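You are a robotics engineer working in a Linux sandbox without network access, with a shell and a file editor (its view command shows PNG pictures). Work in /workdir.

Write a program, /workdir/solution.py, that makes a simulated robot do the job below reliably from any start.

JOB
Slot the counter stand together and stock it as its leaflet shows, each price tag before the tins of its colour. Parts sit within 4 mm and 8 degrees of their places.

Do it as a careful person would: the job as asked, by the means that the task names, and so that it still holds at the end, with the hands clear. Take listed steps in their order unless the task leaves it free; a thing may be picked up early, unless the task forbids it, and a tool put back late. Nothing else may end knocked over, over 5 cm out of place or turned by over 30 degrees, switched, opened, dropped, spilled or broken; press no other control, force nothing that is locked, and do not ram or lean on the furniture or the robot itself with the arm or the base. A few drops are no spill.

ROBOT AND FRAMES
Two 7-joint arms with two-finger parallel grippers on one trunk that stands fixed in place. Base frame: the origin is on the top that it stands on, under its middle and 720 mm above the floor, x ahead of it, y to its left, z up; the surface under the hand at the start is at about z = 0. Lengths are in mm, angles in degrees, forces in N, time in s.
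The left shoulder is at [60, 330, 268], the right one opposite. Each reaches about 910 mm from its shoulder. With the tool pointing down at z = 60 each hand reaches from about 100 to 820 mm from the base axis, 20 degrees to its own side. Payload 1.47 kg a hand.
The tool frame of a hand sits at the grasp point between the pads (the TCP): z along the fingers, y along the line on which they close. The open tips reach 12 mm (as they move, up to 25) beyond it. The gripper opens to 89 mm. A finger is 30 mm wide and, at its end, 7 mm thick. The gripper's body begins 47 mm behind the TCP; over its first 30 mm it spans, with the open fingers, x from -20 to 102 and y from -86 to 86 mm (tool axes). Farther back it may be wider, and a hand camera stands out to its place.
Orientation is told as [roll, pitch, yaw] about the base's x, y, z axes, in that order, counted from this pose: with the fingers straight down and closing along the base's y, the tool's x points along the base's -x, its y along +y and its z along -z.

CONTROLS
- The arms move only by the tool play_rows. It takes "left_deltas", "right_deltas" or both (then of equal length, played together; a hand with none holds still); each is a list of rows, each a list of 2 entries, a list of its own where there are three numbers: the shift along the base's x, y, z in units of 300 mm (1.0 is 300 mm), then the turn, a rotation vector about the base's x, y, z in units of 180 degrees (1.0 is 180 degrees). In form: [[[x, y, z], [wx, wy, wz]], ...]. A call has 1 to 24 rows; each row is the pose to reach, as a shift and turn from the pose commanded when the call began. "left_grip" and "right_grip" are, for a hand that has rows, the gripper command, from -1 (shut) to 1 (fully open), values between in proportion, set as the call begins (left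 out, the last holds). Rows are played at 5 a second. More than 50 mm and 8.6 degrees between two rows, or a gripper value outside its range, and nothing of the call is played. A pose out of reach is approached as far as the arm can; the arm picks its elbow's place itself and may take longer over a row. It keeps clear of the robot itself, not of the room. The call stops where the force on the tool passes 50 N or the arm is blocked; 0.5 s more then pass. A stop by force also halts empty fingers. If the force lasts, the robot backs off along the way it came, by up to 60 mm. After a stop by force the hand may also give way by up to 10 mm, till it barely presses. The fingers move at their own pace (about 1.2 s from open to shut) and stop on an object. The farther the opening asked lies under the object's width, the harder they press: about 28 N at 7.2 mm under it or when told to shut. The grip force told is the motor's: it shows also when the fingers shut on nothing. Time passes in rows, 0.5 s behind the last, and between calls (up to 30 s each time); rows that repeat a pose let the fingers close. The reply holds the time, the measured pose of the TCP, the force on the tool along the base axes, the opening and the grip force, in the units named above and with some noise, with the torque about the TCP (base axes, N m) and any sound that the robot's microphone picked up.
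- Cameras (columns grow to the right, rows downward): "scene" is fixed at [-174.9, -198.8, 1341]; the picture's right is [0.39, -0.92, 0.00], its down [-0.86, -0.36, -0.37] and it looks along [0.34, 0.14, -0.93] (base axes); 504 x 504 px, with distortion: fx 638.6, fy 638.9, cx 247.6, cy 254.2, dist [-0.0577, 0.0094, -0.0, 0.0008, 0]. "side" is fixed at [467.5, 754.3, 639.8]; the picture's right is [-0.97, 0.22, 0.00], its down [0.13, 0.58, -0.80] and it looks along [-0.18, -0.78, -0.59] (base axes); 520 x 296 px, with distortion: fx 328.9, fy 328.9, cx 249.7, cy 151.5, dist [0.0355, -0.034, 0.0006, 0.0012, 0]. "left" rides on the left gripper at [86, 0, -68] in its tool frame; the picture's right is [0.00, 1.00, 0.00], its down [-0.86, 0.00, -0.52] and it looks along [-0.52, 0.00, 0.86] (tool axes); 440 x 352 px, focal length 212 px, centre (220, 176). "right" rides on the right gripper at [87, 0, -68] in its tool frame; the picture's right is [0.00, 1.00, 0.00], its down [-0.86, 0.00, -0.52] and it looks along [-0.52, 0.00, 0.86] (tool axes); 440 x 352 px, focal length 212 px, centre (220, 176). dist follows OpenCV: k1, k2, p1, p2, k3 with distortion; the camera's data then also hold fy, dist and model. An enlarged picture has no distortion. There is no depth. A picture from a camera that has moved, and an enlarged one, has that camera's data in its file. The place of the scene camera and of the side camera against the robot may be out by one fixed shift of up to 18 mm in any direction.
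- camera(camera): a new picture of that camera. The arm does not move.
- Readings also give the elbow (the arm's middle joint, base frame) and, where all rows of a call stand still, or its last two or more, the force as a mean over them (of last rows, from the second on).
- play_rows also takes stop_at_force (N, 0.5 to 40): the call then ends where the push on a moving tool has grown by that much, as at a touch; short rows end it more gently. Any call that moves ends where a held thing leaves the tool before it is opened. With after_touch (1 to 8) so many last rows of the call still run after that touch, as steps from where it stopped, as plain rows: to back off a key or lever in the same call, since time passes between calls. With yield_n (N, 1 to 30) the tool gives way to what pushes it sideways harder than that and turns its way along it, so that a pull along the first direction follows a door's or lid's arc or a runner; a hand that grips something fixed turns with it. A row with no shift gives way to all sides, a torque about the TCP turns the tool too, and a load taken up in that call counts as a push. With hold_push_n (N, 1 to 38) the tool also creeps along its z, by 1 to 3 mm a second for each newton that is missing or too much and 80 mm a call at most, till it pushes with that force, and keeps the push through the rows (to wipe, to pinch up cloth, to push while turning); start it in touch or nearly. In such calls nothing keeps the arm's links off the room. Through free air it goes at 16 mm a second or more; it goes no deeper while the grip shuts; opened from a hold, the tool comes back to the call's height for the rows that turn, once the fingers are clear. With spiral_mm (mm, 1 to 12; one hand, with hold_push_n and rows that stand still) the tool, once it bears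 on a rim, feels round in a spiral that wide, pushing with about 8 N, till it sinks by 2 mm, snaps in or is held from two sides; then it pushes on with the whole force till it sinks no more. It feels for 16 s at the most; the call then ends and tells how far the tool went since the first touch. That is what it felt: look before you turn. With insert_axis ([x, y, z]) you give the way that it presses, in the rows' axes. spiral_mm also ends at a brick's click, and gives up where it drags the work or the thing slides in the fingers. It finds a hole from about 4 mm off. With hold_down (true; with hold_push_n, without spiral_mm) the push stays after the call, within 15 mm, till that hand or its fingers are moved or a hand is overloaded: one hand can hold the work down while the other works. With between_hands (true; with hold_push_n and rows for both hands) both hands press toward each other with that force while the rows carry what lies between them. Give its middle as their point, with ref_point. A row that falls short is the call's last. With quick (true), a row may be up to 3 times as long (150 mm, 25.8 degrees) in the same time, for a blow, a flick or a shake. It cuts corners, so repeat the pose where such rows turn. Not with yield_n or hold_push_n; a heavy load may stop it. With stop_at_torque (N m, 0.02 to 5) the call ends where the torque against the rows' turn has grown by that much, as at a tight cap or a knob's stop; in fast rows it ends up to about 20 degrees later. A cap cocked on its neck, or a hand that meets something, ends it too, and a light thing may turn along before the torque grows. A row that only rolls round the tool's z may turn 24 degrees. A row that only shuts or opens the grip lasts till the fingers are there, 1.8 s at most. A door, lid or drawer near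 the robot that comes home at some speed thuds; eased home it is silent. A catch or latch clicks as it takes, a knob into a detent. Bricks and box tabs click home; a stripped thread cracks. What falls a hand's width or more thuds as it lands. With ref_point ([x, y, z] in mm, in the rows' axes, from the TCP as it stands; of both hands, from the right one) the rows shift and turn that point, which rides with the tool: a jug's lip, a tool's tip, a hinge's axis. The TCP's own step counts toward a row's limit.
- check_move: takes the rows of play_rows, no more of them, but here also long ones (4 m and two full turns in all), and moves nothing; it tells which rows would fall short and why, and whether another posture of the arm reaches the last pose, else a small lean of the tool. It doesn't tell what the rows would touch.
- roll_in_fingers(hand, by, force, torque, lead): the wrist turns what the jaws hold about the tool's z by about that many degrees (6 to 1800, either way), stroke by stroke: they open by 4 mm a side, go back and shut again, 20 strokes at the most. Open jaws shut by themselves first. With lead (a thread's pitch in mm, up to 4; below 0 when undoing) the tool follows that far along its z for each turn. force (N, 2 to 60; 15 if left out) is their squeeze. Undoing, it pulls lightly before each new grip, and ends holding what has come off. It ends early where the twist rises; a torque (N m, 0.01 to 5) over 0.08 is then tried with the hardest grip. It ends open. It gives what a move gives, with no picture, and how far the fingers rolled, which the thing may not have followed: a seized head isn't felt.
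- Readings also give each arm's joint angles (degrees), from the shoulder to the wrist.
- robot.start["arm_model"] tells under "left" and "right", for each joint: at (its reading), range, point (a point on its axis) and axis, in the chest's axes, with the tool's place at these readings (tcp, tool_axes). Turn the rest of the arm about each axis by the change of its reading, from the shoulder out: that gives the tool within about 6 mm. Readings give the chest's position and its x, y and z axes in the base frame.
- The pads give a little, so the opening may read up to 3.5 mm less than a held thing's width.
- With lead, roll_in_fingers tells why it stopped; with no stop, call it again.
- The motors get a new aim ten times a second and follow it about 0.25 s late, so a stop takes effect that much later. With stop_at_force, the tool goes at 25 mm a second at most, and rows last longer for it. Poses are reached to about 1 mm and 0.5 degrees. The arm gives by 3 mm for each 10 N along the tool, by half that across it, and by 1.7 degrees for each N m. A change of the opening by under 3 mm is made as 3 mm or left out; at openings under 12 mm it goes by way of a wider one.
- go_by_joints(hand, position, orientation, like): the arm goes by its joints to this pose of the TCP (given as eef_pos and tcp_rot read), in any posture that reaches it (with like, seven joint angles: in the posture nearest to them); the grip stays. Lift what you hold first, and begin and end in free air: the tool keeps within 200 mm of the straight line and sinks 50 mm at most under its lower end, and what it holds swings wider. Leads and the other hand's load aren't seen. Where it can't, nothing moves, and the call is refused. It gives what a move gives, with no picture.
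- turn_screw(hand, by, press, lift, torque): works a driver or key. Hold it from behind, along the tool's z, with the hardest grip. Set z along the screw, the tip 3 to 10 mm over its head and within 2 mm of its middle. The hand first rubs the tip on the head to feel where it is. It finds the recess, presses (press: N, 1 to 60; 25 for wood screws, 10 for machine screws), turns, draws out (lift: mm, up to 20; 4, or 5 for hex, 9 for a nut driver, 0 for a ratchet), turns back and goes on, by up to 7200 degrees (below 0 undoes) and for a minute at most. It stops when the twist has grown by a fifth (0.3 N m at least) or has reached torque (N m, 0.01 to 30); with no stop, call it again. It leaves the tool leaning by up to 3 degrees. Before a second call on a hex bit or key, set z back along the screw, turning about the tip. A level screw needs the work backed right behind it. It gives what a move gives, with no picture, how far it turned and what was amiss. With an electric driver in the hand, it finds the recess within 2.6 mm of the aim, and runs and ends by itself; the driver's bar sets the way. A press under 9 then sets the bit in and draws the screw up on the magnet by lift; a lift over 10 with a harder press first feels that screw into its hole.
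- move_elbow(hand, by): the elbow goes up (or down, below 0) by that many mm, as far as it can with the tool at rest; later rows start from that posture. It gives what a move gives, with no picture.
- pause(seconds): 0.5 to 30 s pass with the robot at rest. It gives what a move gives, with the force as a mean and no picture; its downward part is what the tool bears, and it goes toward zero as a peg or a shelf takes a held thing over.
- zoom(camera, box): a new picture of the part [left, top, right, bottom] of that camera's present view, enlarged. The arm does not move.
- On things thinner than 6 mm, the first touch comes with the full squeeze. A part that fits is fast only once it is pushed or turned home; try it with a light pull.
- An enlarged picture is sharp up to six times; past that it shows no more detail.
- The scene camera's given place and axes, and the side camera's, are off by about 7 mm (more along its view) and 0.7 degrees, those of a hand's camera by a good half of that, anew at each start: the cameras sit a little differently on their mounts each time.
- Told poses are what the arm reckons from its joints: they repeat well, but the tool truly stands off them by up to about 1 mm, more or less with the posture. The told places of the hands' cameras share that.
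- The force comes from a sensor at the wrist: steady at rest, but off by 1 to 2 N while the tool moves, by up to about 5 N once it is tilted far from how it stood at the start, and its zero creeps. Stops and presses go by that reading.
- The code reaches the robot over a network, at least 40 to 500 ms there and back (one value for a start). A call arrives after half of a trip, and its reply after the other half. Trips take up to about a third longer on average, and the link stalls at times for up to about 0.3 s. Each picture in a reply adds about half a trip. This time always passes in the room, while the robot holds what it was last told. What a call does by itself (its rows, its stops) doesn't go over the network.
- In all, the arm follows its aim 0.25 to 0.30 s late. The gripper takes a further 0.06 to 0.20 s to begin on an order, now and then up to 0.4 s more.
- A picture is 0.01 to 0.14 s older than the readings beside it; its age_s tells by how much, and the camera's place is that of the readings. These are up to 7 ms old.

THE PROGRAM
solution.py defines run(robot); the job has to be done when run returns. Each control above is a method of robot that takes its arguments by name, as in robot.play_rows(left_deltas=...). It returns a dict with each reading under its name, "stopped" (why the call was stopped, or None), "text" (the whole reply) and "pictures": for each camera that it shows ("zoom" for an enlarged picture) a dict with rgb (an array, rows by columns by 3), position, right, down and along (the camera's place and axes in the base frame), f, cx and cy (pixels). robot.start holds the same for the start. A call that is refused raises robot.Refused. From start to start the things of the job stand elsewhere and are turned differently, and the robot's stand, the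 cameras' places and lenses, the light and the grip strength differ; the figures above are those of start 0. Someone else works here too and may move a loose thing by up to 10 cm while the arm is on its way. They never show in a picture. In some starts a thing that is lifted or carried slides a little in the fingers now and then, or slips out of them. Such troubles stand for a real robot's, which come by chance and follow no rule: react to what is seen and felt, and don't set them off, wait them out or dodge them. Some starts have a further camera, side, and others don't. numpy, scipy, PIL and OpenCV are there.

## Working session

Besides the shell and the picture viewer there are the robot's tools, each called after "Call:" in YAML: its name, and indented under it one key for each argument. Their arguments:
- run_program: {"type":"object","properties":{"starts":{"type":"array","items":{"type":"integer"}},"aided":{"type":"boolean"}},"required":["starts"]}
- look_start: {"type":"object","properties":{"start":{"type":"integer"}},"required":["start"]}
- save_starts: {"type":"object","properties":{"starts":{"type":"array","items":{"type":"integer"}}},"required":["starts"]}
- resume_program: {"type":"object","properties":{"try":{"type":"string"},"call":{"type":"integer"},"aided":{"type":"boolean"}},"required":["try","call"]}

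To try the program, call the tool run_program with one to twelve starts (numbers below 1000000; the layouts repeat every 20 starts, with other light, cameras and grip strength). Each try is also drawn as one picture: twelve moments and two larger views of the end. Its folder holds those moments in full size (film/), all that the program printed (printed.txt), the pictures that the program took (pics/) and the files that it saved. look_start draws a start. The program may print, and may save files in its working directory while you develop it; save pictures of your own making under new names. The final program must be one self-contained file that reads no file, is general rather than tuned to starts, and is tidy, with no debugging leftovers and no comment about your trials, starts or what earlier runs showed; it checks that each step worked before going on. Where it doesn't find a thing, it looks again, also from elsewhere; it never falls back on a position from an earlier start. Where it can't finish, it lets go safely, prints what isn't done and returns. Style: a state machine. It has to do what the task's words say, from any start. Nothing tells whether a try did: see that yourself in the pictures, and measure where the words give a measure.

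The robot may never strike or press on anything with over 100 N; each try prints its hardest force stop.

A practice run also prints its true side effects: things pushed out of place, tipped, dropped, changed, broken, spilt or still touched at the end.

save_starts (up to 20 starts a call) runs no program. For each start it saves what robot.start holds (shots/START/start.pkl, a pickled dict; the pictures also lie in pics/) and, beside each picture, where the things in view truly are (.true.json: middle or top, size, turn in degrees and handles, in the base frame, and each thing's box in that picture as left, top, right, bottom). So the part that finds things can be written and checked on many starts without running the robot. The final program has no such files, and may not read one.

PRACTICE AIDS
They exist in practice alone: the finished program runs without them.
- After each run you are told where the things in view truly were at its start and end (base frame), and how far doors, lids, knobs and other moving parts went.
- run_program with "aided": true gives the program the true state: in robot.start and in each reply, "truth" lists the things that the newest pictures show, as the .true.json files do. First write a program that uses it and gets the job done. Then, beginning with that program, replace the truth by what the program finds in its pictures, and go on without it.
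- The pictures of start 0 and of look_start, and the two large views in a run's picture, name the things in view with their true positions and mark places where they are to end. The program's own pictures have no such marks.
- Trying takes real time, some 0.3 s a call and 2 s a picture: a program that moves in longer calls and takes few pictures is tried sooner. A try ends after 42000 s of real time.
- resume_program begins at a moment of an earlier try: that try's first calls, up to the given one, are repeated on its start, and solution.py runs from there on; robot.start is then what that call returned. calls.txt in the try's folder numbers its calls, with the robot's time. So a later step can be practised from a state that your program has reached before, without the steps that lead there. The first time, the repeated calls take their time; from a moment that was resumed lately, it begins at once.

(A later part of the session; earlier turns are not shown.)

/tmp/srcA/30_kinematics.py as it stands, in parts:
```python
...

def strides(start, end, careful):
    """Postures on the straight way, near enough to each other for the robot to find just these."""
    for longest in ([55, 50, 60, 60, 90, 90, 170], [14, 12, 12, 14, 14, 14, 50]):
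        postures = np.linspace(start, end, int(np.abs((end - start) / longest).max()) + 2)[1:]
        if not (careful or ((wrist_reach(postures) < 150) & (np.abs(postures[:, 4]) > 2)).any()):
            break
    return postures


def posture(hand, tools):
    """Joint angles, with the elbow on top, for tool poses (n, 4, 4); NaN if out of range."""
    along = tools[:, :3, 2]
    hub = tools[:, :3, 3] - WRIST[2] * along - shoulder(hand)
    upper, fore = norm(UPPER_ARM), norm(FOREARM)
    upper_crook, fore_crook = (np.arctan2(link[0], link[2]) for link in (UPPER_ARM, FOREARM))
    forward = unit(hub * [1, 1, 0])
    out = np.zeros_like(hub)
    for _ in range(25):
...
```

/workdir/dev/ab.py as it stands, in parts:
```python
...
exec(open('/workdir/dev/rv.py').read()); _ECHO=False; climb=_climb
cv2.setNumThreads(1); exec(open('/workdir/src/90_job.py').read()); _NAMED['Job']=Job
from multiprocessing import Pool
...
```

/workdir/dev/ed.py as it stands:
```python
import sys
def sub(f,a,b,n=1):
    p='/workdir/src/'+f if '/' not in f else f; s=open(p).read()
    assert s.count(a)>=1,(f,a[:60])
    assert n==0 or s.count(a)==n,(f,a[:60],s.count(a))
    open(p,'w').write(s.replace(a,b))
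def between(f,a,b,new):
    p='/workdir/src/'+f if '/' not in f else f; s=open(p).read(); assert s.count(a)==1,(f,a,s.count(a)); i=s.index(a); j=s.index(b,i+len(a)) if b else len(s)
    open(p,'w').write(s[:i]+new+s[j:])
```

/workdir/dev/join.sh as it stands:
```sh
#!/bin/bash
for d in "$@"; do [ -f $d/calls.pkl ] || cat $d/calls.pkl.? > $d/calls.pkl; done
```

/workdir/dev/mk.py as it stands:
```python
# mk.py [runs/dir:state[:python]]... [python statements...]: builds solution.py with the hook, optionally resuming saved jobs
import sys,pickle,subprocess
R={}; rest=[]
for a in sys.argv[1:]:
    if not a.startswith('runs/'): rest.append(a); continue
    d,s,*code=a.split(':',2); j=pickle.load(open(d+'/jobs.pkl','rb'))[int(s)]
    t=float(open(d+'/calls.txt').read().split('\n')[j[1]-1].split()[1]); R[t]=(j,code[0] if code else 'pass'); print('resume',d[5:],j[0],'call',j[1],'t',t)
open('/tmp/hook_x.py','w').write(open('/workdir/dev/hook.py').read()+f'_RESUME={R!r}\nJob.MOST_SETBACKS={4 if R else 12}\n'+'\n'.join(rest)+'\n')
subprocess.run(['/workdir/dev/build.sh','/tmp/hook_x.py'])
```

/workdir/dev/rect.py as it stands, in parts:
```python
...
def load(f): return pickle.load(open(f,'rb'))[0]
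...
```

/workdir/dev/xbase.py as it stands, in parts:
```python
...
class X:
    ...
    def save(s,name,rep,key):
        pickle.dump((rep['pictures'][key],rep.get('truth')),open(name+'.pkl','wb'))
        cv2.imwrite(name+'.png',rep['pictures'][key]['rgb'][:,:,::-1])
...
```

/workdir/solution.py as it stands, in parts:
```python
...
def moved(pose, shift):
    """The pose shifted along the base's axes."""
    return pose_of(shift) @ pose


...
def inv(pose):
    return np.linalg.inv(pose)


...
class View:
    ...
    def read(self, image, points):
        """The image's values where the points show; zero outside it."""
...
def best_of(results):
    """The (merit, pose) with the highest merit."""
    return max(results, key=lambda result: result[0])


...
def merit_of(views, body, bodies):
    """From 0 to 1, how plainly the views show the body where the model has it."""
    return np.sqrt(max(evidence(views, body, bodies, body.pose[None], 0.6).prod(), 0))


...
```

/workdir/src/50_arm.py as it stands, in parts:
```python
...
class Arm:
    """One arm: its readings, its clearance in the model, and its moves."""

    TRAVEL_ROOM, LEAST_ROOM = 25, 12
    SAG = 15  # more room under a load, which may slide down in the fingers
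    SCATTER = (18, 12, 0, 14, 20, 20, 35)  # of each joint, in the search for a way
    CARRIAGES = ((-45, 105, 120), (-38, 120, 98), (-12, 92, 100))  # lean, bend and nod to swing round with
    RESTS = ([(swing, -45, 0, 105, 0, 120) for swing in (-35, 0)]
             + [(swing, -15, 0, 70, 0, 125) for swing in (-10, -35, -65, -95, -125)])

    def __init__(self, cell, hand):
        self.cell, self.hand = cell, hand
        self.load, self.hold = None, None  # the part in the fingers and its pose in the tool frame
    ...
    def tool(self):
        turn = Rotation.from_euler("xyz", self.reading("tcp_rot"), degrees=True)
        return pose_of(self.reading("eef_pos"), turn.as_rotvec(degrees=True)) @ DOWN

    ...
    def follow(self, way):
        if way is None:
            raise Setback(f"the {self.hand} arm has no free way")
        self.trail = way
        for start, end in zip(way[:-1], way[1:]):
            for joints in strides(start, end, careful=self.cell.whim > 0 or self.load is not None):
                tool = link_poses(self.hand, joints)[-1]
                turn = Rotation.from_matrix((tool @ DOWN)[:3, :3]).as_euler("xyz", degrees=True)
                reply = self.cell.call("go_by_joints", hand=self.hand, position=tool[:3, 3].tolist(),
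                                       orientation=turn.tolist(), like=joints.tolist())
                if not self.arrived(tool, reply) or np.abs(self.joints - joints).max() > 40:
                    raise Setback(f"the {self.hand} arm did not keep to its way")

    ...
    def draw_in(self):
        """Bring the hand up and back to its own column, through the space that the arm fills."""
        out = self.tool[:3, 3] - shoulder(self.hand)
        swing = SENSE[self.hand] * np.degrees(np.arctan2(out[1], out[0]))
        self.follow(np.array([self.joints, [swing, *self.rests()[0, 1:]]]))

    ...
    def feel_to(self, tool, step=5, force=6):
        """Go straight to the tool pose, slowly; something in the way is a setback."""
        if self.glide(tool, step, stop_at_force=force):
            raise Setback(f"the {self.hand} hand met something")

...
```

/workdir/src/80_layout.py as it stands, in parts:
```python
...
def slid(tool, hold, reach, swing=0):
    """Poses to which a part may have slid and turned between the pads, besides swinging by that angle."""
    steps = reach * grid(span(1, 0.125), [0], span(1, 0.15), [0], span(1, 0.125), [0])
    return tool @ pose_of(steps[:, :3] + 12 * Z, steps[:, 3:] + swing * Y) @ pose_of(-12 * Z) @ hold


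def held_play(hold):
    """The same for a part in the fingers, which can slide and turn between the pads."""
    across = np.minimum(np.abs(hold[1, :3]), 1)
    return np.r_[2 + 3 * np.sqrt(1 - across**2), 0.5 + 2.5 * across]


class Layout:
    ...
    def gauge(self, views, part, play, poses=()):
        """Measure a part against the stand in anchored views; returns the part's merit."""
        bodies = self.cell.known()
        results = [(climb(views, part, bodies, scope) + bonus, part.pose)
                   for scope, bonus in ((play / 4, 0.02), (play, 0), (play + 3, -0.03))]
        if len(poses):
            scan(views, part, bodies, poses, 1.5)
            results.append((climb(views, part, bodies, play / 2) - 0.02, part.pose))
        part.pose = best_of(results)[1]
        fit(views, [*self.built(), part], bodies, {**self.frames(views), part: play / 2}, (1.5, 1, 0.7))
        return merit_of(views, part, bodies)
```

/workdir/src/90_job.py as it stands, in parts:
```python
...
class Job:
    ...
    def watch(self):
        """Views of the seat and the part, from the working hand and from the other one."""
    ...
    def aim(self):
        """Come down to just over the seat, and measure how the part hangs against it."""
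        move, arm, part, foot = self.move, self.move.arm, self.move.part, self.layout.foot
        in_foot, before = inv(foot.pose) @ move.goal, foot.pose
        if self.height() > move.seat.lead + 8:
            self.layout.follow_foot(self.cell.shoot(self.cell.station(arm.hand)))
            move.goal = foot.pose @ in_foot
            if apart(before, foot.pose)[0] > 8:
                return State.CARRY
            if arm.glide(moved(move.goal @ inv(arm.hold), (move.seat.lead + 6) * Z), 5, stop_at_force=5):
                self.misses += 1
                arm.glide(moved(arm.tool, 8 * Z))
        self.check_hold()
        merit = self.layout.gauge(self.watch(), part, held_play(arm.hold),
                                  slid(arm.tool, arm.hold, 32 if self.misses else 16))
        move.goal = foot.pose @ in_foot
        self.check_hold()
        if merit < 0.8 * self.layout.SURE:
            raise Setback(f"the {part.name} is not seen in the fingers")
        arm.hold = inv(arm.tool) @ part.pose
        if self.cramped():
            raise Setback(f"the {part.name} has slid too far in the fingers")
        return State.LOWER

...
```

```bash
cd /workdir && cat > /tmp/e5.py <<'EOF'
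exec(open('/workdir/dev/ed.py').read())
between('30_kinematics.py','def strides(start, end, careful):','def posture(','''def strides(start, end):
    """Postures on the straight way, near enough to each other for the robot to find just these."""
    return np.linspace(start, end, int(np.abs((end - start) / [14, 12, 12, 14, 14, 14, 50]).max()) + 2)[1:]


''')
sub('50_arm.py','strides(start, end, careful=self.cell.whim > 0 or self.load is not None)','strides(start, end)')
sub('80_layout.py','''        return merit_of(views, part, bodies)

''','''        return merit_of(views, part, bodies)

    def gauge_load(self, views, arm, in_doubt):
        """The same for an arm's load; if in doubt, also from a guess that it has slid far down."""
        part, results = arm.load, []
        for slide, reach, bonus in [(0, 32, 0), (22, 12, -0.075)] if in_doubt else [(0, 16, 0)]:
            part.pose = moved(arm.tool @ arm.hold, -slide * Z)
            merit = self.gauge(views, part, held_play(arm.hold), slid(arm.tool, inv(arm.tool) @ part.pose, reach))
            results.append((merit + bonus, part.pose))
        merit, part.pose = best_of(results)
        return merit

''')
sub('90_job.py','''        merit = self.layout.gauge(self.watch(), part, held_play(arm.hold),
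                                  slid(arm.tool, arm.hold, 32 if self.misses else 16))
''','''        merit = self.layout.gauge_load(self.watch(), arm, in_doubt=self.misses > 0)
''')
EOF
python3 /tmp/e5.py && tail -18 src/80_layout.py && dev/build.sh && awk 'length>120' solution.py; python3 -m pyflakes solution.py 2>&1 | head; grep -n "QUAD\|ENDW\|careful" solution.py; cat dev/meas.py; tail -1 dev/ends.txt; md5sum solution.py
```

```text
        if len(poses):
            scan(views, part, bodies, poses, 1.5)
            results.append((climb(views, part, bodies, play / 2) - 0.02, part.pose))
        part.pose = best_of(results)[1]
        fit(views, [*self.built(), part], bodies, {**self.frames(views), part: play / 2}, (1.5, 1, 0.7))
        return merit_of(views, part, bodies)

    def gauge_load(self, views, arm, in_doubt):
        """The same for an arm's load; if in doubt, also from a guess that it has slid far down."""
        part, results = arm.load, []
        for slide, reach, bonus in [(0, 32, 0), (22, 12, -0.075)] if in_doubt else [(0, 16, 0)]:
            part.pose = moved(arm.tool @ arm.hold, -slide * Z)
            merit = self.gauge(views, part, held_play(arm.hold), slid(arm.tool, inv(arm.tool) @ part.pose, reach))
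            results.append((merit + bonus, part.pose))
        merit, part.pose = best_of(results)
        return merit


2769 solution.py
python3.13: No module named pyflakes
# rows: start; foot x y turn; sides, front, middle, header (x y z turn); per flavour tag (x y z turn), tin, tin (x y z)
import sys,numpy as np
for row in open('/workdir/dev/ends.txt').read().strip().split('\n')[-int(sys.argv[1]):]:
    P=[np.array(p.split(),float) for p in row.split(';')]; fx,fy,ft=P[1]; c,s=np.cos(np.radians(ft)),np.sin(np.radians(ft))
    G=[[(-105,0,69),(105,0,69)]]*2+[[(0,-66,48)],[(0,0,74)],[(0,66,137.5)]]
    for x in(-62,0,62): G+=[[(x,-66,59.5)]]+[[(x,33,92.5),(x,-33,59.5)]]*2
    E=[];T=[];used=set()
    for k,(p,g) in enumerate(zip(P[2:],G)):
        q=np.array([c*(p[0]-fx)+s*(p[1]-fy),-s*(p[0]-fx)+c*(p[1]-fy),p[2]]); d=np.linalg.norm(q-g,axis=1); E.append(d.min()); used.add(g[d.argmin()])
        if len(p)>3: T.append(abs((p[3]-ft-90+180)%360-180) if k<2 else abs((p[3]-ft+90)%180-90))
    print(int(P[0][0]),'seats',len(used),'worst mm %.1f'%max(E),'worst deg',max(T))
407;350 -34 -91;351 70 69 -1;349 -140 69 -1;284 -33 48 -91;350 -35 74 -91;416 -36 138 -91;285 29 60 90;318 28 60;384 27 93;284 -32 60 -91;318 -34 60;383 -34 93;283 -95 60 -91;382 -97 93;317 -96 60
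9e9fae9e8e9cf8b0d04b9ea491f92e8f  solution.py
```

```bash
cd /workdir && cp solution.py dev/final_c.py && rm -rf dev/src_bak_c && cp -r src dev/src_bak_c && python3 -c "import solution" && echo ok
```

```text
ok
```

Call:
run_program:
  starts: [502,508,510]

```text
start 502: the program ran to its end; ended at 3825 s after 2152 calls; force stops 0; side effects: under crate was pushed out of place; picture: runs/074_start502/film.png
truly, at the start (base frame, mm): stand foot middle [221.0, 92.0, 27.0], turned -30.0 degrees; sloping side board middle [266.0, 401.0, 65.0], turned -91.0 degrees; sloping side board middle [310.0, 401.0, 65.0], turned -91.0 degrees; low front board middle [178.0, 403.0, 28.0], turned -91.0 degrees; middle board middle [222.0, 402.0, 32.0], turned -91.0 degrees; header board middle [354.0, 400.0, 86.0], turned -91.0 degrees; strawberry price tag middle [170.0, -256.0, 26.0], turned -90.0 degrees; strawberry wafer tin middle [237.0, -180.0, 52.0], turned -90.0 degrees; strawberry wafer tin middle [312.0, -256.0, 52.0], turned -90.0 degrees; pandan price tag middle [170.0, -104.0, 26.0], turned -90.0 degrees; pandan wafer tin middle [237.0, -256.0, 52.0], turned -90.0 degrees; pandan wafer tin middle [312.0, -104.0, 52.0], turned -90.0 degrees; vanilla price tag middle [170.0, -180.0, 26.0], turned -90.0 degrees; vanilla wafer tin middle [237.0, -104.0, 52.0], turned -90.0 degrees; vanilla wafer tin middle [312.0, -180.0, 52.0], turned -90.0 degrees; strawberry wafer multipack middle [459.0, -305.0, 257.0], turned 84.0 degrees
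truly, at the end (base frame, mm): stand foot middle [221.0, 92.0, 27.0], turned -30.0 degrees; sloping side board middle [130.0, 145.0, 69.0], turned 60.0 degrees; sloping side board middle [311.0, 39.0, 69.0], turned 60.0 degrees; low front board middle [188.0, 35.0, 48.0], turned 149.0 degrees; middle board middle [221.0, 92.0, 74.0], turned 150.0 degrees; header board middle [254.0, 150.0, 138.0], turned -30.0 degrees; strawberry price tag middle [134.0, 67.0, 60.0], turned -31.0 degrees; strawberry wafer tin middle [184.0, 152.0, 93.0], turned -31.0 degrees; strawberry wafer tin middle [312.0, -256.0, 52.0], turned -90.0 degrees; pandan price tag middle [187.0, 35.0, 60.0], turned -31.0 degrees; pandan wafer tin middle [237.0, -256.0, 52.0], turned -90.0 degrees; pandan wafer tin middle [238.0, 120.0, 93.0], turned -30.0 degrees; vanilla price tag middle [241.0, 3.0, 60.0], turned -30.0 degrees; vanilla wafer tin middle [291.0, 90.0, 93.0], turned -31.0 degrees; vanilla wafer tin middle [312.0, -180.0, 52.0], turned -90.0 degrees; left full carton flap middle [184.0, -605.0, 402.0], turned to 243.0 degrees (shut 0.0, open 190.0)
truly, parts that move: cardboard liner flap turns from 0 (shut) to 93 (open) degrees: 93 at the start, 92.8 to 93 on the way, 92.8 at the end; left full carton flap turns from 0 (shut) to 190 (open) degrees: 243 at the start, 243 to 243 on the way, 243 at the end
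Setback: the right arm did not keep to its way.
Setback: the right arm did not keep to its way.
Setback: the right arm did not keep to its way.
Setback: there is no way to take the strawberry tin.
Setback: there is no way to take the strawberry tin.
Setback: there is no way to take the strawberry tin.
Setback: there is no way to take the strawberry tin.
Setback: there is no way to take the strawberry tin.
Setback: there is no way to take the strawberry tin.
Setback: there is no way to take the strawberry tin.
Setback: there is no way to take the strawberry tin.
Setback: there is no way to take the strawberry tin.
Setback: there is no way to take the strawberry tin.
Setback: there is no way to take the strawberry tin.
Setback: there is no way to take the strawberry tin.
Not done: strawberry tin, pandan tin, vanilla tin

start 508: the program ran to its end; ended at 1786 s after 1241 calls; force stops 0; side effects: none; picture: runs/074_start508/film.png
truly, at the start (base frame, mm): stand foot middle [306.0, -96.0, 27.0], turned -98.0 degrees; sloping side board middle [315.0, 190.0, 65.0], turned -90.0 degrees; sloping side board middle [359.0, 190.0, 65.0], turned -90.0 degrees; low front board middle [227.0, 190.0, 28.0], turned -90.0 degrees; middle board middle [271.0, 190.0, 32.0], turned -90.0 degrees; header board middle [403.0, 190.0, 86.0], turned -90.0 degrees; strawberry price tag middle [203.0, -442.0, 24.0], turned 114.0 degrees; strawberry wafer tin middle [287.0, -380.0, 52.0], turned -90.0 degrees; strawberry wafer tin middle [362.0, -456.0, 52.0], turned -90.0 degrees; pandan price tag middle [211.0, -256.0, 19.0], turned -6.0 degrees; pandan wafer tin middle [287.0, -456.0, 52.0], turned -90.0 degrees; pandan wafer tin middle [362.0, -304.0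, 52.0], turned -90.0 degrees; vanilla price tag middle [220.0, -380.0, 26.0], turned -90.0 degrees; vanilla wafer tin middle [287.0, -304.0, 52.0], turned -90.0 degrees; vanilla wafer tin middle [362.0, -380.0, 52.0], turned -90.0 degrees; strawberry wafer multipack middle [501.0, -506.0, 257.0], turned 87.0 degrees
truly, at the end (base frame, mm): stand foot middle [306.0, -96.0, 27.0], turned -98.0 degrees; sloping side board middle [320.0, 8.0, 69.0], turned -8.0 degrees; sloping side board middle [291.0, -200.0, 69.0], turned -8.0 degrees; low front board middle [241.0, -87.0, 48.0], turned -98.0 degrees; middle board middle [306.0, -96.0, 74.0], turned -98.0 degrees; header board middle [371.0, -105.0, 138.0], turned -98.0 degrees; strawberry price tag middle [249.0, -25.0, 60.0], turned -98.0 degrees; strawberry wafer tin middle [282.0, -30.0, 60.0], turned -98.0 degrees; strawberry wafer tin middle [347.0, -39.0, 93.0], turned -117.0 degrees; pandan price tag middle [241.0, -86.0, 60.0], turned 82.0 degrees; pandan wafer tin middle [273.0, -92.0, 60.0], turned -100.0 degrees; pandan wafer tin middle [339.0, -100.0, 93.0], turned -98.0 degrees; vanilla price tag middle [232.0, -148.0, 60.0], turned 82.0 degrees; vanilla wafer tin middle [330.0, -161.0, 93.0], turned -98.0 degrees; vanilla wafer tin middle [265.0, -153.0, 60.0], turned -122.0 degrees; strawberry wafer multipack middle [501.0, -506.0, 257.0], turned 87.0 degrees
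The stand is built and stocked.

start 510: the program ran to its end; ended at 2382 s after 1581 calls; force stops 0; side effects: none; picture: runs/074_start510/film.png
truly, at the start (base frame, mm): stand foot middle [352.0, 2.0, 27.0], turned -180.0 degrees; sloping side board middle [315.0, 290.0, 65.0], turned -90.0 degrees; sloping side board middle [359.0, 290.0, 65.0], turned -90.0 degrees; low front board middle [227.0, 290.0, 28.0], turned -90.0 degrees; middle board middle [271.0, 290.0, 32.0], turned -90.0 degrees; header board middle [403.0, 290.0, 86.0], turned -90.0 degrees; strawberry price tag middle [204.0, -291.0, 18.0], turned 91.0 degrees; strawberry wafer tin middle [287.0, -280.0, 52.0], turned -90.0 degrees; strawberry wafer tin middle [362.0, -356.0, 52.0], turned -90.0 degrees; pandan price tag middle [306.0, -137.0, 5.0], turned 174.0 degrees; pandan wafer tin middle [287.0, -356.0, 52.0], turned -90.0 degrees; pandan wafer tin middle [362.0, -204.0, 52.0], turned -90.0 degrees; vanilla price tag middle [238.0, -292.0, 18.0], turned 91.0 degrees; vanilla wafer tin middle [287.0, -204.0, 52.0], turned -90.0 degrees; vanilla wafer tin middle [362.0, -280.0, 52.0], turned -90.0 degrees; strawberry wafer multipack middle [501.0, -406.0, 257.0], turned 87.0 degrees
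truly, at the end (base frame, mm): stand foot middle [352.0, 2.0, 27.0], turned -180.0 degrees; sloping side board middle [456.0, 3.0, 69.0], turned -90.0 degrees; sloping side board middle [246.0, 1.0, 69.0], turned -90.0 degrees; low front board middle [351.0, 68.0, 48.0], turned -180.0 degrees; middle board middle [351.0, 2.0, 74.0], turned -180.0 degrees; header board middle [351.0, -64.0, 138.0], turned -179.0 degrees; strawberry price tag middle [415.0, 68.0, 60.0], turned -180.0 degrees; strawberry wafer tin middle [280.0, -510.0, 48.0], turned -90.0 degrees; strawberry wafer tin middle [362.0, -356.0, 52.0], turned -90.0 degrees; pandan price tag middle [129.0, -105.0, 5.0], turned -79.0 degrees; pandan wafer tin middle [287.0, -356.0, 52.0], turned -90.0 degrees; pandan wafer tin middle [362.0, -204.0, 52.0], turned -90.0 degrees; vanilla price tag middle [238.0, -292.0, 18.0], turned 91.0 degrees; vanilla wafer tin middle [130.0, 106.0, 48.0], turned -90.0 degrees; vanilla wafer tin middle [362.0, -280.0, 52.0], turned -90.0 degrees; strawberry wafer multipack middle [501.0, -406.0, 257.0], turned 87.0 degrees
truly, parts that move: left full carton flap turns from 0 (shut) to 190 (open) degrees: 243 at the start, 243 to 243 on the way, 243 at the end; cardboard liner flap turns from 0 (shut) to 93 (open) degrees: 93 at the start, 93 to 93 on the way, 93 at the end
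Setback: a pose is out of the right arm's reach.
Setback: a pose is out of the right arm's reach.
Not done: pandan tag, vanilla tag, strawberry tin, pandan tin, vanilla tin, strawberry tin, pandan tin, vanilla tin
```

```bash
cd /workdir; head -3 runs/074_start502/calls.txt | cut -c1-400; grep -n -i "stop\|block" runs/074_start502/calls.txt | grep go_by | cut -c1-420 | head; ls runs/074_start502/film; ls runs/074_start502/pics | wc -l;  ls runs/074_start502/pics | head -4
```

```text
1 1.1 s go_by_joints
2 2.3 s go_by_joints
3 3.4 s go_by_joints
00_0s.png
01_74s.png
02_154s.png
03_310s.png
04_649s.png
05_950s.png
06_1317s.png
07_1800s.png
08_2488s.png
09_2910s.png
10_3406s.png
11_3825s.png
882
000_left.json
000_left.png
000_right.json
000_right.png
```

View /workdir/runs/074_start502/film.png

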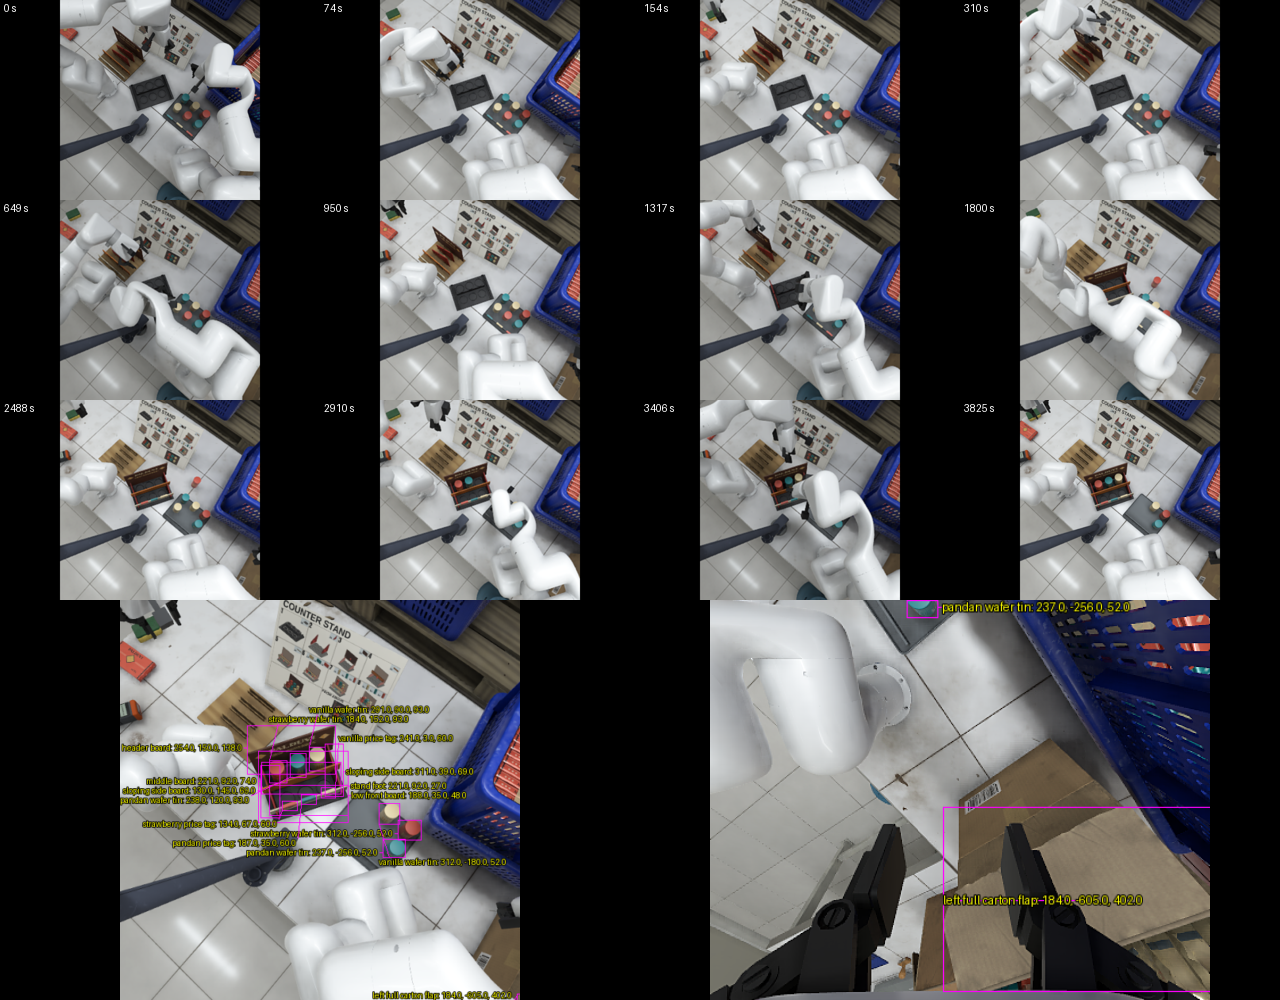

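```bash
cd /workdir && python3 dev/mk.py "_STOP=0" && awk '{d=$2-p; p=$2; if($4=="go_by_joints" && (d>2.6) && $2<330) printf "%s:%s(%.1f) ",$1,$2,d}' runs/074_start502/calls.txt; sed -n 126,140p src/20_models.py; sed -n 123,218p src/80_layout.py
```

```text
2922 solution.py
57:63.5(2.6) 211:240.3(2.8) 224:256.9(2.7) 245:288.9(7.4) 257:310.4(8.7) LEAFLET, FOOT_BOX = leaflet_shape(), grid(*zip(FOOT.low, FOOT.high))
# Two stacked crates, from under their corner that is nearest to the stand, with the lower one's edges.
CRATES = Shape([Solid([(x, y, z) for x, front in ((-8, -10), (600, -45)) for y in (front, 400) for z in (0, 500)])],
               [[(80, 42, 0), (330, 42, 0)], [(52, 70, 0), (52, 300, 0)],
                [(30, 0, 236), (300, 0, 236)], [(0, 30, 236), (0, 300, 236)]], step=20)
CARTON = Shape([box((425, 800), (-380, 0), (0, 460))])  # it stands beside the crates, in their frame
POLE = Shape([box((-95, 72), (-26, 26), (0, 145)), Drum(48, 0, 60),
              slab([(-65, 145), (-5, 145), (-115, 700), (-175, 700)], (-22, 22))])
HEAD = Shape([box((-200, 90), (-90, 90), (700, 1000))])
# Where low things and tall things may stand, as long as they haven't been seen.
LOW_ZONE = Shape([box((90, 900), (-900, 900), (0, 170))])
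TALL_ZONE = Shape([box((390, 900), (-900, 900), (0, 280)), box((380, 900), (-900, -120), (0, 490)),
                   box((40, 900), (-900, -600), (0, 450))])


        merit, foot.pose = best_of(results)
        if merit < self.SURE:
            foot.pose = start
            return []
        views = self.cell.shoot(station, foot.corners)
        corners = views[0].pixels(apply(foot.pose, FOOT_BOX))
        foot.pose = pose_of(foot.place * [1, 1, 0], heading(foot.pose) * Z)
        return [(views, corners, results[1][0] - results[0][0])]

    def walk_round_foot(self):
        """Sightings of the foot by the scene camera, and by each hand's camera from three sides."""
        sightings = self.sight_foot(self.cell.station("scene"))
        if not sightings:
            self.overview = [view for view in self.overview if view.camera.name in HANDS]
        for arm in self.cell.arms.values():
            for towards in ((0, 0.7, 1), (-0.55, 0, 1), (0, -0.7, 1))[::SENSE[arm.hand]]:
                station = self.cell.look(edge_points(self.foot), [towards], [arm])
                sightings += self.sight_foot(station)
                self.overview += self.cell.shoot(station)
                if not sightings:
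                    raise Unseen("the stand's foot is lost from sight")
            arm.park()
        return sightings

    def foot_corners(self, views):
        """Where the foot's corners show in the first view, as these views alone have it."""
        foot, start = self.foot, self.foot.pose
        climb(views, foot, [foot], 0.6 * self.FOOT_PLAY)
        fit(views, [foot], [foot], {foot: self.FOOT_PLAY})
        corners, foot.pose = views[0].pixels(apply(foot.pose, FOOT_BOX)), start
        return corners

    def align(self, play, views, corners):
        """Move the foot and the cameras until its corners show there in the views; returns each view's miss."""
        starts = [thing.pose for thing in play]

        def misses(state):
            for (thing, scale), start, step in zip(play.items(), starts, state.reshape(-1, 6)):
                thing.pose = start @ pose_of(*(scale * step).reshape(2, 3))
            points = apply(self.foot.pose, FOOT_BOX)
            return np.array([(view.pixels(points) - pixels) * view.pixel_size(self.foot.place)
                             for view, pixels in zip(views, corners)])

        best = least_squares(lambda state: np.append(state, misses(state)), np.zeros(6 * len(play)), loss="soft_l1")
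        return norm(misses(best.x)).mean(-1)

    def calibrate(self):
        """Look at the foot from several sides, to learn where it is and how each camera sits."""
        foot = self.foot
        sightings, corners, votes = zip(*self.walk_round_foot())
        firsts = [views[0] for views in sightings]
        play = {foot: np.array([20, 20, 0, 0, 0, 5]), **{view.camera: self.CAMERA_PLAY for view in firsts}}
        self.align(play, firsts, corners)
        foot.pose = foot.pose @ pose_of(turn=180 * (sum(votes) > 0) * Z)
        misses = self.align(play, firsts, [self.foot_corners(views) for views in sightings])
        agreed = [views for views, miss in zip(sightings, misses) if miss < 3]
        if any([views[0].camera.name for views in agreed].count(hand) < 2
               or apart(np.eye(4), self.cell.cameras[hand].pose)[1] > 3 for hand in HANDS):
            raise Unseen("the views of the stand's foot don't agree")
        views = sum(agreed, [])
        fit(views, [foot], [foot], {**play, **{view.station: self.STATION_PLAY for view in views}}, (1.5, 1, 0.7))

    # the surroundings

    def read_leaflet(self):
        """Find the leaflet and read from it the flavours' order, left to right."""
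        cell, leaflet = self.cell, self.leaflet
        places = grid(np.arange(380, 620, 7), np.arange(-200, 460, 7), [0])
        poses = paired(pose_of(places), yaws(span(16, 8) - 90))
        for views in self.wider_looks():
            if read_plan_view(views, leaflet, cell.known(), poses)[1] > 0.3:
                points = apply(leaflet.pose @ SHEET, grid((-100, 210), (0, 200), [1]))
                close = cell.shoot(cell.look(points, [(leaflet.pose @ SHEET)[:3, 2] + Z]), points, 1.2)
                steps = grid(span(24, 3), span(24, 3), [0], [0], [0], span(12, 4))
                near = leaflet.pose @ pose_of(steps[:, :3], steps[:, 3:])
                self.flavours, score = read_plan_view(close, leaflet, cell.known(), near)
                if score > 0.5:
                    climb(close + views, leaflet, cell.known(), np.array([8, 14, 0, 0, 0, 7]))
                    return
            leaflet.pose = None
        raise Unseen("the leaflet is not to be read")

    def find_crates(self):
        """Place the crates where the views turn blue across their edges."""
        poses = pose_of(grid(np.arange(320, 560, 5), np.arange(-520, -40, 5), [0]), -90 * Z)
        inward, scores = 10 * CRATES.ways[:, [1, 0, 2]], 0
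        for view in self.overview:
            blue = cv2.morphologyEx(np.float32(view.likeness("blue") > 0.3), cv2.MORPH_CLOSE, np.ones((15, 15)))
            clear = (1 - blue) * open_pixels(view, self.crates, self.cell.known(), 0)
            scores += (view.read(blue, apply(poses, CRATES.dots + inward))
                       * view.read(clear, apply(poses, CRATES.dots - inward))).mean(-1)
        if scores.max() > 0.3:
            self.crates.pose = self.carton.pose = poses[scores > 0.9 * scores.max()].mean(0)

    def find_surroundings(self):
        self.read_leaflet()
```

Call:
run_program:
  starts: [502]

```text
start 502: the program ran to its end; ended at 386 s after 302 calls; force stops 0; side effects: under crate was pushed out of place; picture: runs/075_start502/film.png
truly, at the start (base frame, mm): stand foot middle [221.0, 92.0, 27.0], turned -30.0 degrees; sloping side board middle [266.0, 401.0, 65.0], turned -91.0 degrees; sloping side board middle [310.0, 401.0, 65.0], turned -91.0 degrees; low front board middle [178.0, 403.0, 28.0], turned -91.0 degrees; middle board middle [222.0, 402.0, 32.0], turned -91.0 degrees; header board middle [354.0, 400.0, 86.0], turned -91.0 degrees; strawberry price tag middle [170.0, -256.0, 26.0], turned -90.0 degrees; strawberry wafer tin middle [237.0, -180.0, 52.0], turned -90.0 degrees; strawberry wafer tin middle [312.0, -256.0, 52.0], turned -90.0 degrees; pandan price tag middle [170.0, -104.0, 26.0], turned -90.0 degrees; pandan wafer tin middle [237.0, -256.0, 52.0], turned -90.0 degrees; pandan wafer tin middle [312.0, -104.0, 52.0], turned -90.0 degrees; vanilla price tag middle [170.0, -180.0, 26.0], turned -90.0 degrees; vanilla wafer tin middle [237.0, -104.0, 52.0], turned -90.0 degrees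; vanilla wafer tin middle [312.0, -180.0, 52.0], turned -90.0 degrees; strawberry wafer multipack middle [459.0, -305.0, 257.0], turned 84.0 degrees
truly, at the end (base frame, mm): stand foot middle [221.0, 92.0, 27.0], turned -30.0 degrees; sloping side board middle [266.0, 401.0, 65.0], turned -91.0 degrees; sloping side board middle [310.0, 401.0, 65.0], turned -91.0 degrees; low front board middle [178.0, 403.0, 28.0], turned -91.0 degrees; middle board middle [222.0, 402.0, 32.0], turned -91.0 degrees; header board middle [354.0, 400.0, 86.0], turned -91.0 degrees; strawberry price tag middle [170.0, -256.0, 26.0], turned -90.0 degrees; strawberry wafer tin middle [237.0, -180.0, 52.0], turned -90.0 degrees; strawberry wafer tin middle [312.0, -256.0, 52.0], turned -90.0 degrees; pandan price tag middle [170.0, -104.0, 26.0], turned -90.0 degrees; pandan wafer tin middle [237.0, -256.0, 52.0], turned -90.0 degrees; pandan wafer tin middle [312.0, -104.0, 52.0], turned -90.0 degrees; vanilla price tag middle [170.0, -180.0, 26.0], turned -90.0 degrees; vanilla wafer tin middle [237.0, -104.0, 52.0], turned -90.0 degrees; vanilla wafer tin middle [312.0, -180.0, 52.0], turned -90.0 degrees; strawberry wafer multipack middle [413.0, -414.0, 257.0], turned 97.0 degrees
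truly, parts that move: cardboard liner flap turns from 0 (shut) to 93 (open) degrees: 93 at the start, 92.8 to 93 on the way, 92.8 at the end
Setback: the right arm did not keep to its way.
Setback: the right arm did not keep to its way.
Setback: the right arm did not keep to its way.
```

```bash
cd /workdir && dev/join.sh runs/075_start502 >/dev/null 2>&1; n=$(grep -n -m1 "SETBACK" runs/075_start502/log.txt | cut -d: -f1); sed -n "$((n-12)),$((n+26))p" runs/075_start502/log.txt | grep -v "zoom" | sed 's/  */ /g' | cut -c1-200; grep -n SETBACK runs/075_start502/log.txt; grep -n "JOINTS_LOW\b" src/30_kinematics.py | head -1
```

```text
7:!! SETBACK the right arm did not keep to its way
13:!! SETBACK the right arm did not keep to its way
138:!! SETBACK the right arm did not keep to its way
7:JOINTS_LOW = np.array([-150, -100, -1, 35, -110, 18, -160])sed: invalid option -- '5'
Usage: sed [OPTION]... {script-only-if-no-other-script} [input-file]...

  -n, --quiet, --silent
                 suppress automatic printing of pattern space
      --debug
                 annotate program execution
  -e script, --expression=script
                 add the script to the commands to be executed
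  -f script-file, --file=script-file
                 add the contents of script-file to the commands to be executed
  --follow-symlinks
                 follow symlinks when processing in place
  -i[SUFFIX], --in-place[=SUFFIX]
                 edit files in place (makes backup if SUFFIX supplied)
  -l N, --line-length=N
                 specify the desired line-wrap length for the 'l' command
  --posix
                 disable all GNU extensions.
  -E, -r, --regexp-extended
                 use extended regular expressions in the script
                 (for portability use POSIX -E).
  -s, --separate
                 consider files as separate rather than as a single,
                 continuous long stream.
      --sandbox
                 operate in sandbox mode (disable e/r/w commands).
  -u, --unbuffered
                 load minimal amounts of data from the input files and flush
                 the output buffers more often
  -z, --null-data
                 separate lines by NUL characters
      --help     display this help and exit
      --version  output version information and exit

If no -e, --expression, -f, or --file option is given, then the first
non-option argument is taken as the sed script to interpret.  All
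remaining arguments are names of input files; if no input files are
specified, then the standard input is read.

GNU sed home page: <https://www.gnu.org/software/sed/>.
General help using GNU software: <https://www.gnu.org/gethelp/>.
```

```bash
cd /workdir && (sed -n "1,26p;130,140p" runs/075_start502/log.txt) | grep -v "zoom" | sed 's/  */ /g' | cut -c1-190; python3 - <<'EOF'
import pickle,numpy as np
C=pickle.load(open('/workdir/runs/075_start502/calls.pkl','rb'))
print(C[0][2]['right_joint angles'],C[0][2]['right_eef_pos'],C[0][2]['right_elbow'])
for i in range(1,14):
    if C[i][1].get('hand')=='right': print(i,np.round(C[i][1]['like']),np.round(C[i][1]['position']))
EOF
```

```text
== 0 draw_in t 0.00 
# 1 go_b l t 1.20 [324.8 179.4 398.9] [-0.8 0.1 3.1] F [0.3 0.2 0. ] gap 88.80 [ 42 -32 -9 118 -4 94 -142] 
# 2 go_b l t 2.30 [270.4 213.4 457.9] [-0.8 0.2 6.2] F [ 0.1 0. -0.1] gap 88.80 [ 38 -39 -5 111 -2 107 -140] 
# 3 go_b l t 3.40 [199.5 245.8 503.8] [-0.1 0. 8.8] F [ 0.2 0.4 -0.2] gap 88.80 [ 33 -45 -1 105 -1 120 -139] 
# 4 go_b r t 4.60 [ 348.8 -148.2 344.2] [ 1. 0.9 -2. ] F [-2. -0.7 -4.2] gap 88.80 [ 49 -27 -14 123 -5 84 -140] 
# 5 go_b r t 5.70 [ 293.7 -183. 351.7] [-3.4 9.7 -2.9] F [ -0.8 5.3 -33.8] gap 88.80 [ 44 -31 -10 123 -2 97 -142] OFF 6 
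!! SETBACK the right arm did not keep to its way
== 1 recover t 5.70 
# 6 play r t 7.00 [ 284.5 -185.5 358.7] [-5.6 15.7 -3.2] F [-0.1 -0.5 -0.2] gap 88.80 [ 44 -27 -11 119 0 104 -142] stopped in row 4 (right hand): the arm was blocked (hand on 
== 2 draw_in t 7.00 
# 7 go_b l t 7.90 [200.5 245.5 503.4] [ 0. 0.2 10.5] F [ 0.1 0. -0.1] gap 88.80 [ 33 -45 -1 105 0 120 -137] 
# 8 go_b r t 9.20 [ 230.9 -219.5 370.6] [-8.5 22.2 -5.3] F [ 0. 0.2 -0.4] gap 88.80 [ 40 -33 -9 121 2 114 -142] OFF 8 stopped (right hand): the arm was blocked (hand on something
!! SETBACK the right arm did not keep to its way
== 3 recover t 9.20 
== 4 draw_in t 9.20 
# 9 go_b l t 10.20 [200.6 245.7 503.4] [ 0. 0.2 11.5] F [0.1 0.1 0. ] gap 88.80 [ 32 -45 0 105 0 120 -137] 
# 10 go_b r t 11.20 [ 223.7 -227.9 439.6] [-4. 10.2 -6.1] F [-0.2 -0.6 0.1] gap 88.80 [ 38 -40 -5 114 0 116 -140] 
# 11 go_b r t 12.50 [ 198. -241.3 504.2] [ 0.1 0. -7.5] F [-0.3 -0.3 0.3] gap 88.80 [ 32 -45 0 105 0 120 -140] 
== 5 calibrate t 12.50 
# 12 go_b l t 13.70 [216.2 279.8 503.5] [-0.1 0.3 25. ] F [ 0. 0. -0.1] gap 88.80 [ 20 -45 -1 105 0 120 -136] 
# 13 go_b l t 14.80 [223.5 317.4 503.4] [-0.1 0.4 38.3] F [ 0. -0.1 -0.1] gap 88.80 [ 7 -45 -1 105 0 120 -136] 
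# 14 go_b l t 15.90 [221.8 354.4 503. ] [-0.2 0.4 51.8] F [ 0.1 0. -0.1] gap 88.80 [ -5 -45 -2 105 -1 120 -134] 
# 15 go_b l t 17.40 [212.1 390.6 503.7] [ 0.2 0.1 65.2] F [ 0. 0. -0.1] gap 88.80 [ -21 -45 0 105 0 120 -136] 
# 16 go_b l t 18.50 [194. 424. 503.8] [ 0.1 0.2 78.6] F [0. 0.3 0. ] gap 88.80 [ -36 -45 0 105 0 120 -137] 
# 17 go_b r t 19.70 [ 215.1 -276. 503.2] [ 0.2 0.2 -20.7] F [0. 0.1 0.3] gap 88.80 [ 18 -45 0 105 0 120 -141] 
# 18 go_b r t 20.90 [ 223. -313.9 503. ] [ 0.2 0.3 -34.3] F [-0.2 -0.2 -0.1] gap 88.80 [ 4 -45 0 105 1 120 -141] 
# 120 go_b r t 135.80 [ 236.1 -129. 308.6] [ 26.2 49.2 -44. ] F [-1.9 0.9 0. ] gap 88.80 [ 4 -53 -1 158 52 89 -129] 
# 121 go_b r t 137.10 [ 260.9 -194. 349. ] [ 20.9 36. -48.5] F [-1.4 0.8 -0.1] gap 88.80 [ -7 -51 0 145 39 98 -131] 
# 122 go_b r t 138.20 [ 261.2 -266.9 379.7] [ 10.5 23.4 -55.8] F [-12.7 10.4 -23.7] gap 84.40 [ -12 -49 0 133 24 104 -130] OFF 4 
!! SETBACK the right arm did not keep to its way
== 6 recover t 138.20 
== 7 calibrate t 138.20 
[53.7, -21.3, -17.4, 128.5, -6.6, 72.0, -140.5] [371.6, -123.8, 280.0] [37.0, -387.0, 558.9]
4 [  49.  -27.  -13.  123.   -5.   84. -140.] [ 349. -148.  346.]
5 [  44.  -33.   -9.  117.   -3.   96. -140.] [ 312. -177.  408.]
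8 [  39.  -37.   -5.  112.   -0.  111. -141.] [ 253. -212.  438.]
10 [  37.  -39.   -4.  114.    1.  116. -141.] [ 224. -228.  439.]
11 [  33.  -45.    0.  105.    0.  120. -140.] [ 198. -241.  504.]
```

```bash
cd /workdir && ls shots | wc -l; python3 - <<'EOF'
import pickle,numpy as np,glob,json,os
S={}
for f in glob.glob('/workdir/shots/*/start.pkl'):
    s=pickle.load(open(f,'rb')); S[int(f.split('/')[-2])]=s
for k in range(20):
    print(k,' | '.join(f"{n}: "+' '.join(str(int(v)) for v in S[n]['right_eef_pos'])+' / '+' '.join(str(int(v)) for v in S[n]['left_eef_pos']) for n in sorted(S) if n%20==k)[:150])
from PIL import Image
ims=[Image.open(f'/workdir/runs/075_start502/pics/000_{c}.png') for c in ('scene','left','right','side') if os.path.exists(f'/workdir/runs/075_start502/pics/000_{c}.png')]
W=Image.new('RGB',(504+520,704)); W.paste(ims[0],(0,0)); W.paste(ims[1],(504,0)); W.paste(ims[-1],(504,352)); W.save('/tmp/v.png')
EOF
grep -h -m3 "go_b r" runs/0*start82/log.txt runs/0*start302/log.txt 2>/dev/null | sed 's/  */ /g' | cut -c1-150 | head -6
```

```text
40
0 0: 354 -297 355 / 462 24 340 | 60: 197 -589 342 / 462 -12 319
1 1: 340 -313 345 / 462 6 280 | 41: 336 -318 342 / 461 31 269
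2 2: 304 -99 334 / 395 240 357 | 42: 378 -101 285 / 409 215 353
3 3: 357 -439 287 / 491 26 299 | 63: 340 -411 338 / 463 -8 282
4 4: 345 -307 357 / 389 35 278 | 64: 314 -233 253 / 463 9 334
5 5: 349 -504 303 / 390 -30 287 | 45: 361 -392 343 / 462 -13 262
6 6: 342 -311 356 / 462 5 318 | 66: 198 -589 258 / 387 51 313
7 7: 365 -492 278 / 390 -32 319 | 47: 162 -605 264 / 462 -3 259
8 8: 152 -608 310 / 462 -10 310 | 48: 357 -378 357 / 388 -53 332
9 9: 352 -371 330 / 533 69 274 | 69: 353 -298 357 / 388 45 296
10 10: 351 -302 357 / 462 19 335 | 50: 327 -215 357 / 382 82 324
11 11: 294 -258 262 / 390 34 302 | 51: 300 -251 275 / 463 2 310
12 12: 335 -318 357 / 529 35 272 | 72: 195 -590 303 / 462 -18 347
13 13: 377 -108 283 / 343 187 340 | 73: 374 -115 352 / 339 194 353
14 14: 352 -299 347 / 378 100 321 | 54: 315 -232 343 / 384 67 339
15 15: 349 -304 344 / 462 15 341 | 75: 350 -301 357 / 462 -18 264
16 16: 332 -208 357 / 376 107 301 | 56: 324 -218 357 / 385 70 288
17 17: 378 -265 317 / 456 76 274 | 77: 330 -209 355 / 385 65 331
18 18: 358 -291 354 / 462 -8 352 | 58: 191 -592 272 / 462 22 270
19 19: 342 -310 356 / 462 16 328 | 79: 360 -394 332 / 461 33 305
# 2 go_b r t 3.20 [ 181.5 -221.3 503.2] [ 0.2 -0.1 -1.7] F [-0.1 0. 0.1] gap 88.90 [ 44 -45 -1 105 0 120 -135] 
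# 5 go_b r t 7.70 [ 223.6 -319.8 503. ] [ 0. 0.1 -40.9] F [-0.1 -0.1 -0.1] gap 88.90 [ 6 -45 -1 105 -1 120 -134] 
# 6 go_b r t 9.30 [ 194.3 -424.3 503.7] [ 0. 0.2 -80. ] F [ 0.1 0. -0.1] gap 88.90 [ -36 -45 0 105 0 120 -136] 
```

View /tmp/v.png

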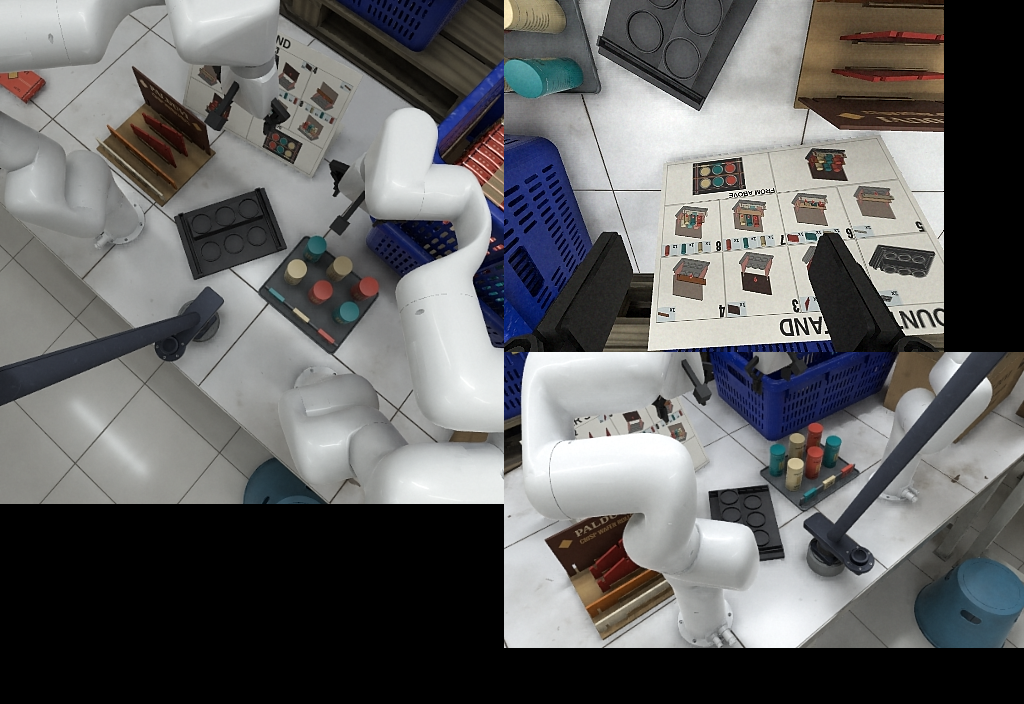

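```bash
cd /workdir && grep -n "def draw_in" -A8 src/50_arm.py && cat > /tmp/e6.py <<'EOF'
exec(open('/workdir/dev/ed.py').read())
sub('50_arm.py','''        """Bring the hand up and back to its own column, through the space that the arm fills."""
''','''        """Back the hand out from under any rim, then bring it up to its column through the space the arm fills."""
        too_far = self.tool[0, 3] - self.CLEAR_X
        if too_far > 0:
            self.feel_to(moved(self.target, too_far * (0.15 * Y - X)), 10, force=10)
''')
sub('50_arm.py','''    SAG = 15''','''    CLEAR_X = 295  # up to here a hand is short of the tall things ahead of it
    SAG = 15''')
EOF
grep -q CLEAR_X src/50_arm.py || python3 /tmp/e6.py; python3 dev/mk.py
```

```text
275:    def draw_in(self):
276-        """Bring the hand up and back to its own column, through the space that the arm fills."""
277-        out = self.tool[:3, 3] - shoulder(self.hand)
278-        swing = SENSE[self.hand] * np.degrees(np.arctan2(out[1], out[0]))
279-        self.follow(np.array([self.joints, [swing, *self.rests()[0, 1:]]]))
280-
281-    # moves of the tool
282-
283-    def play(self, tools, gap=None, **options):
2926 solution.py
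```

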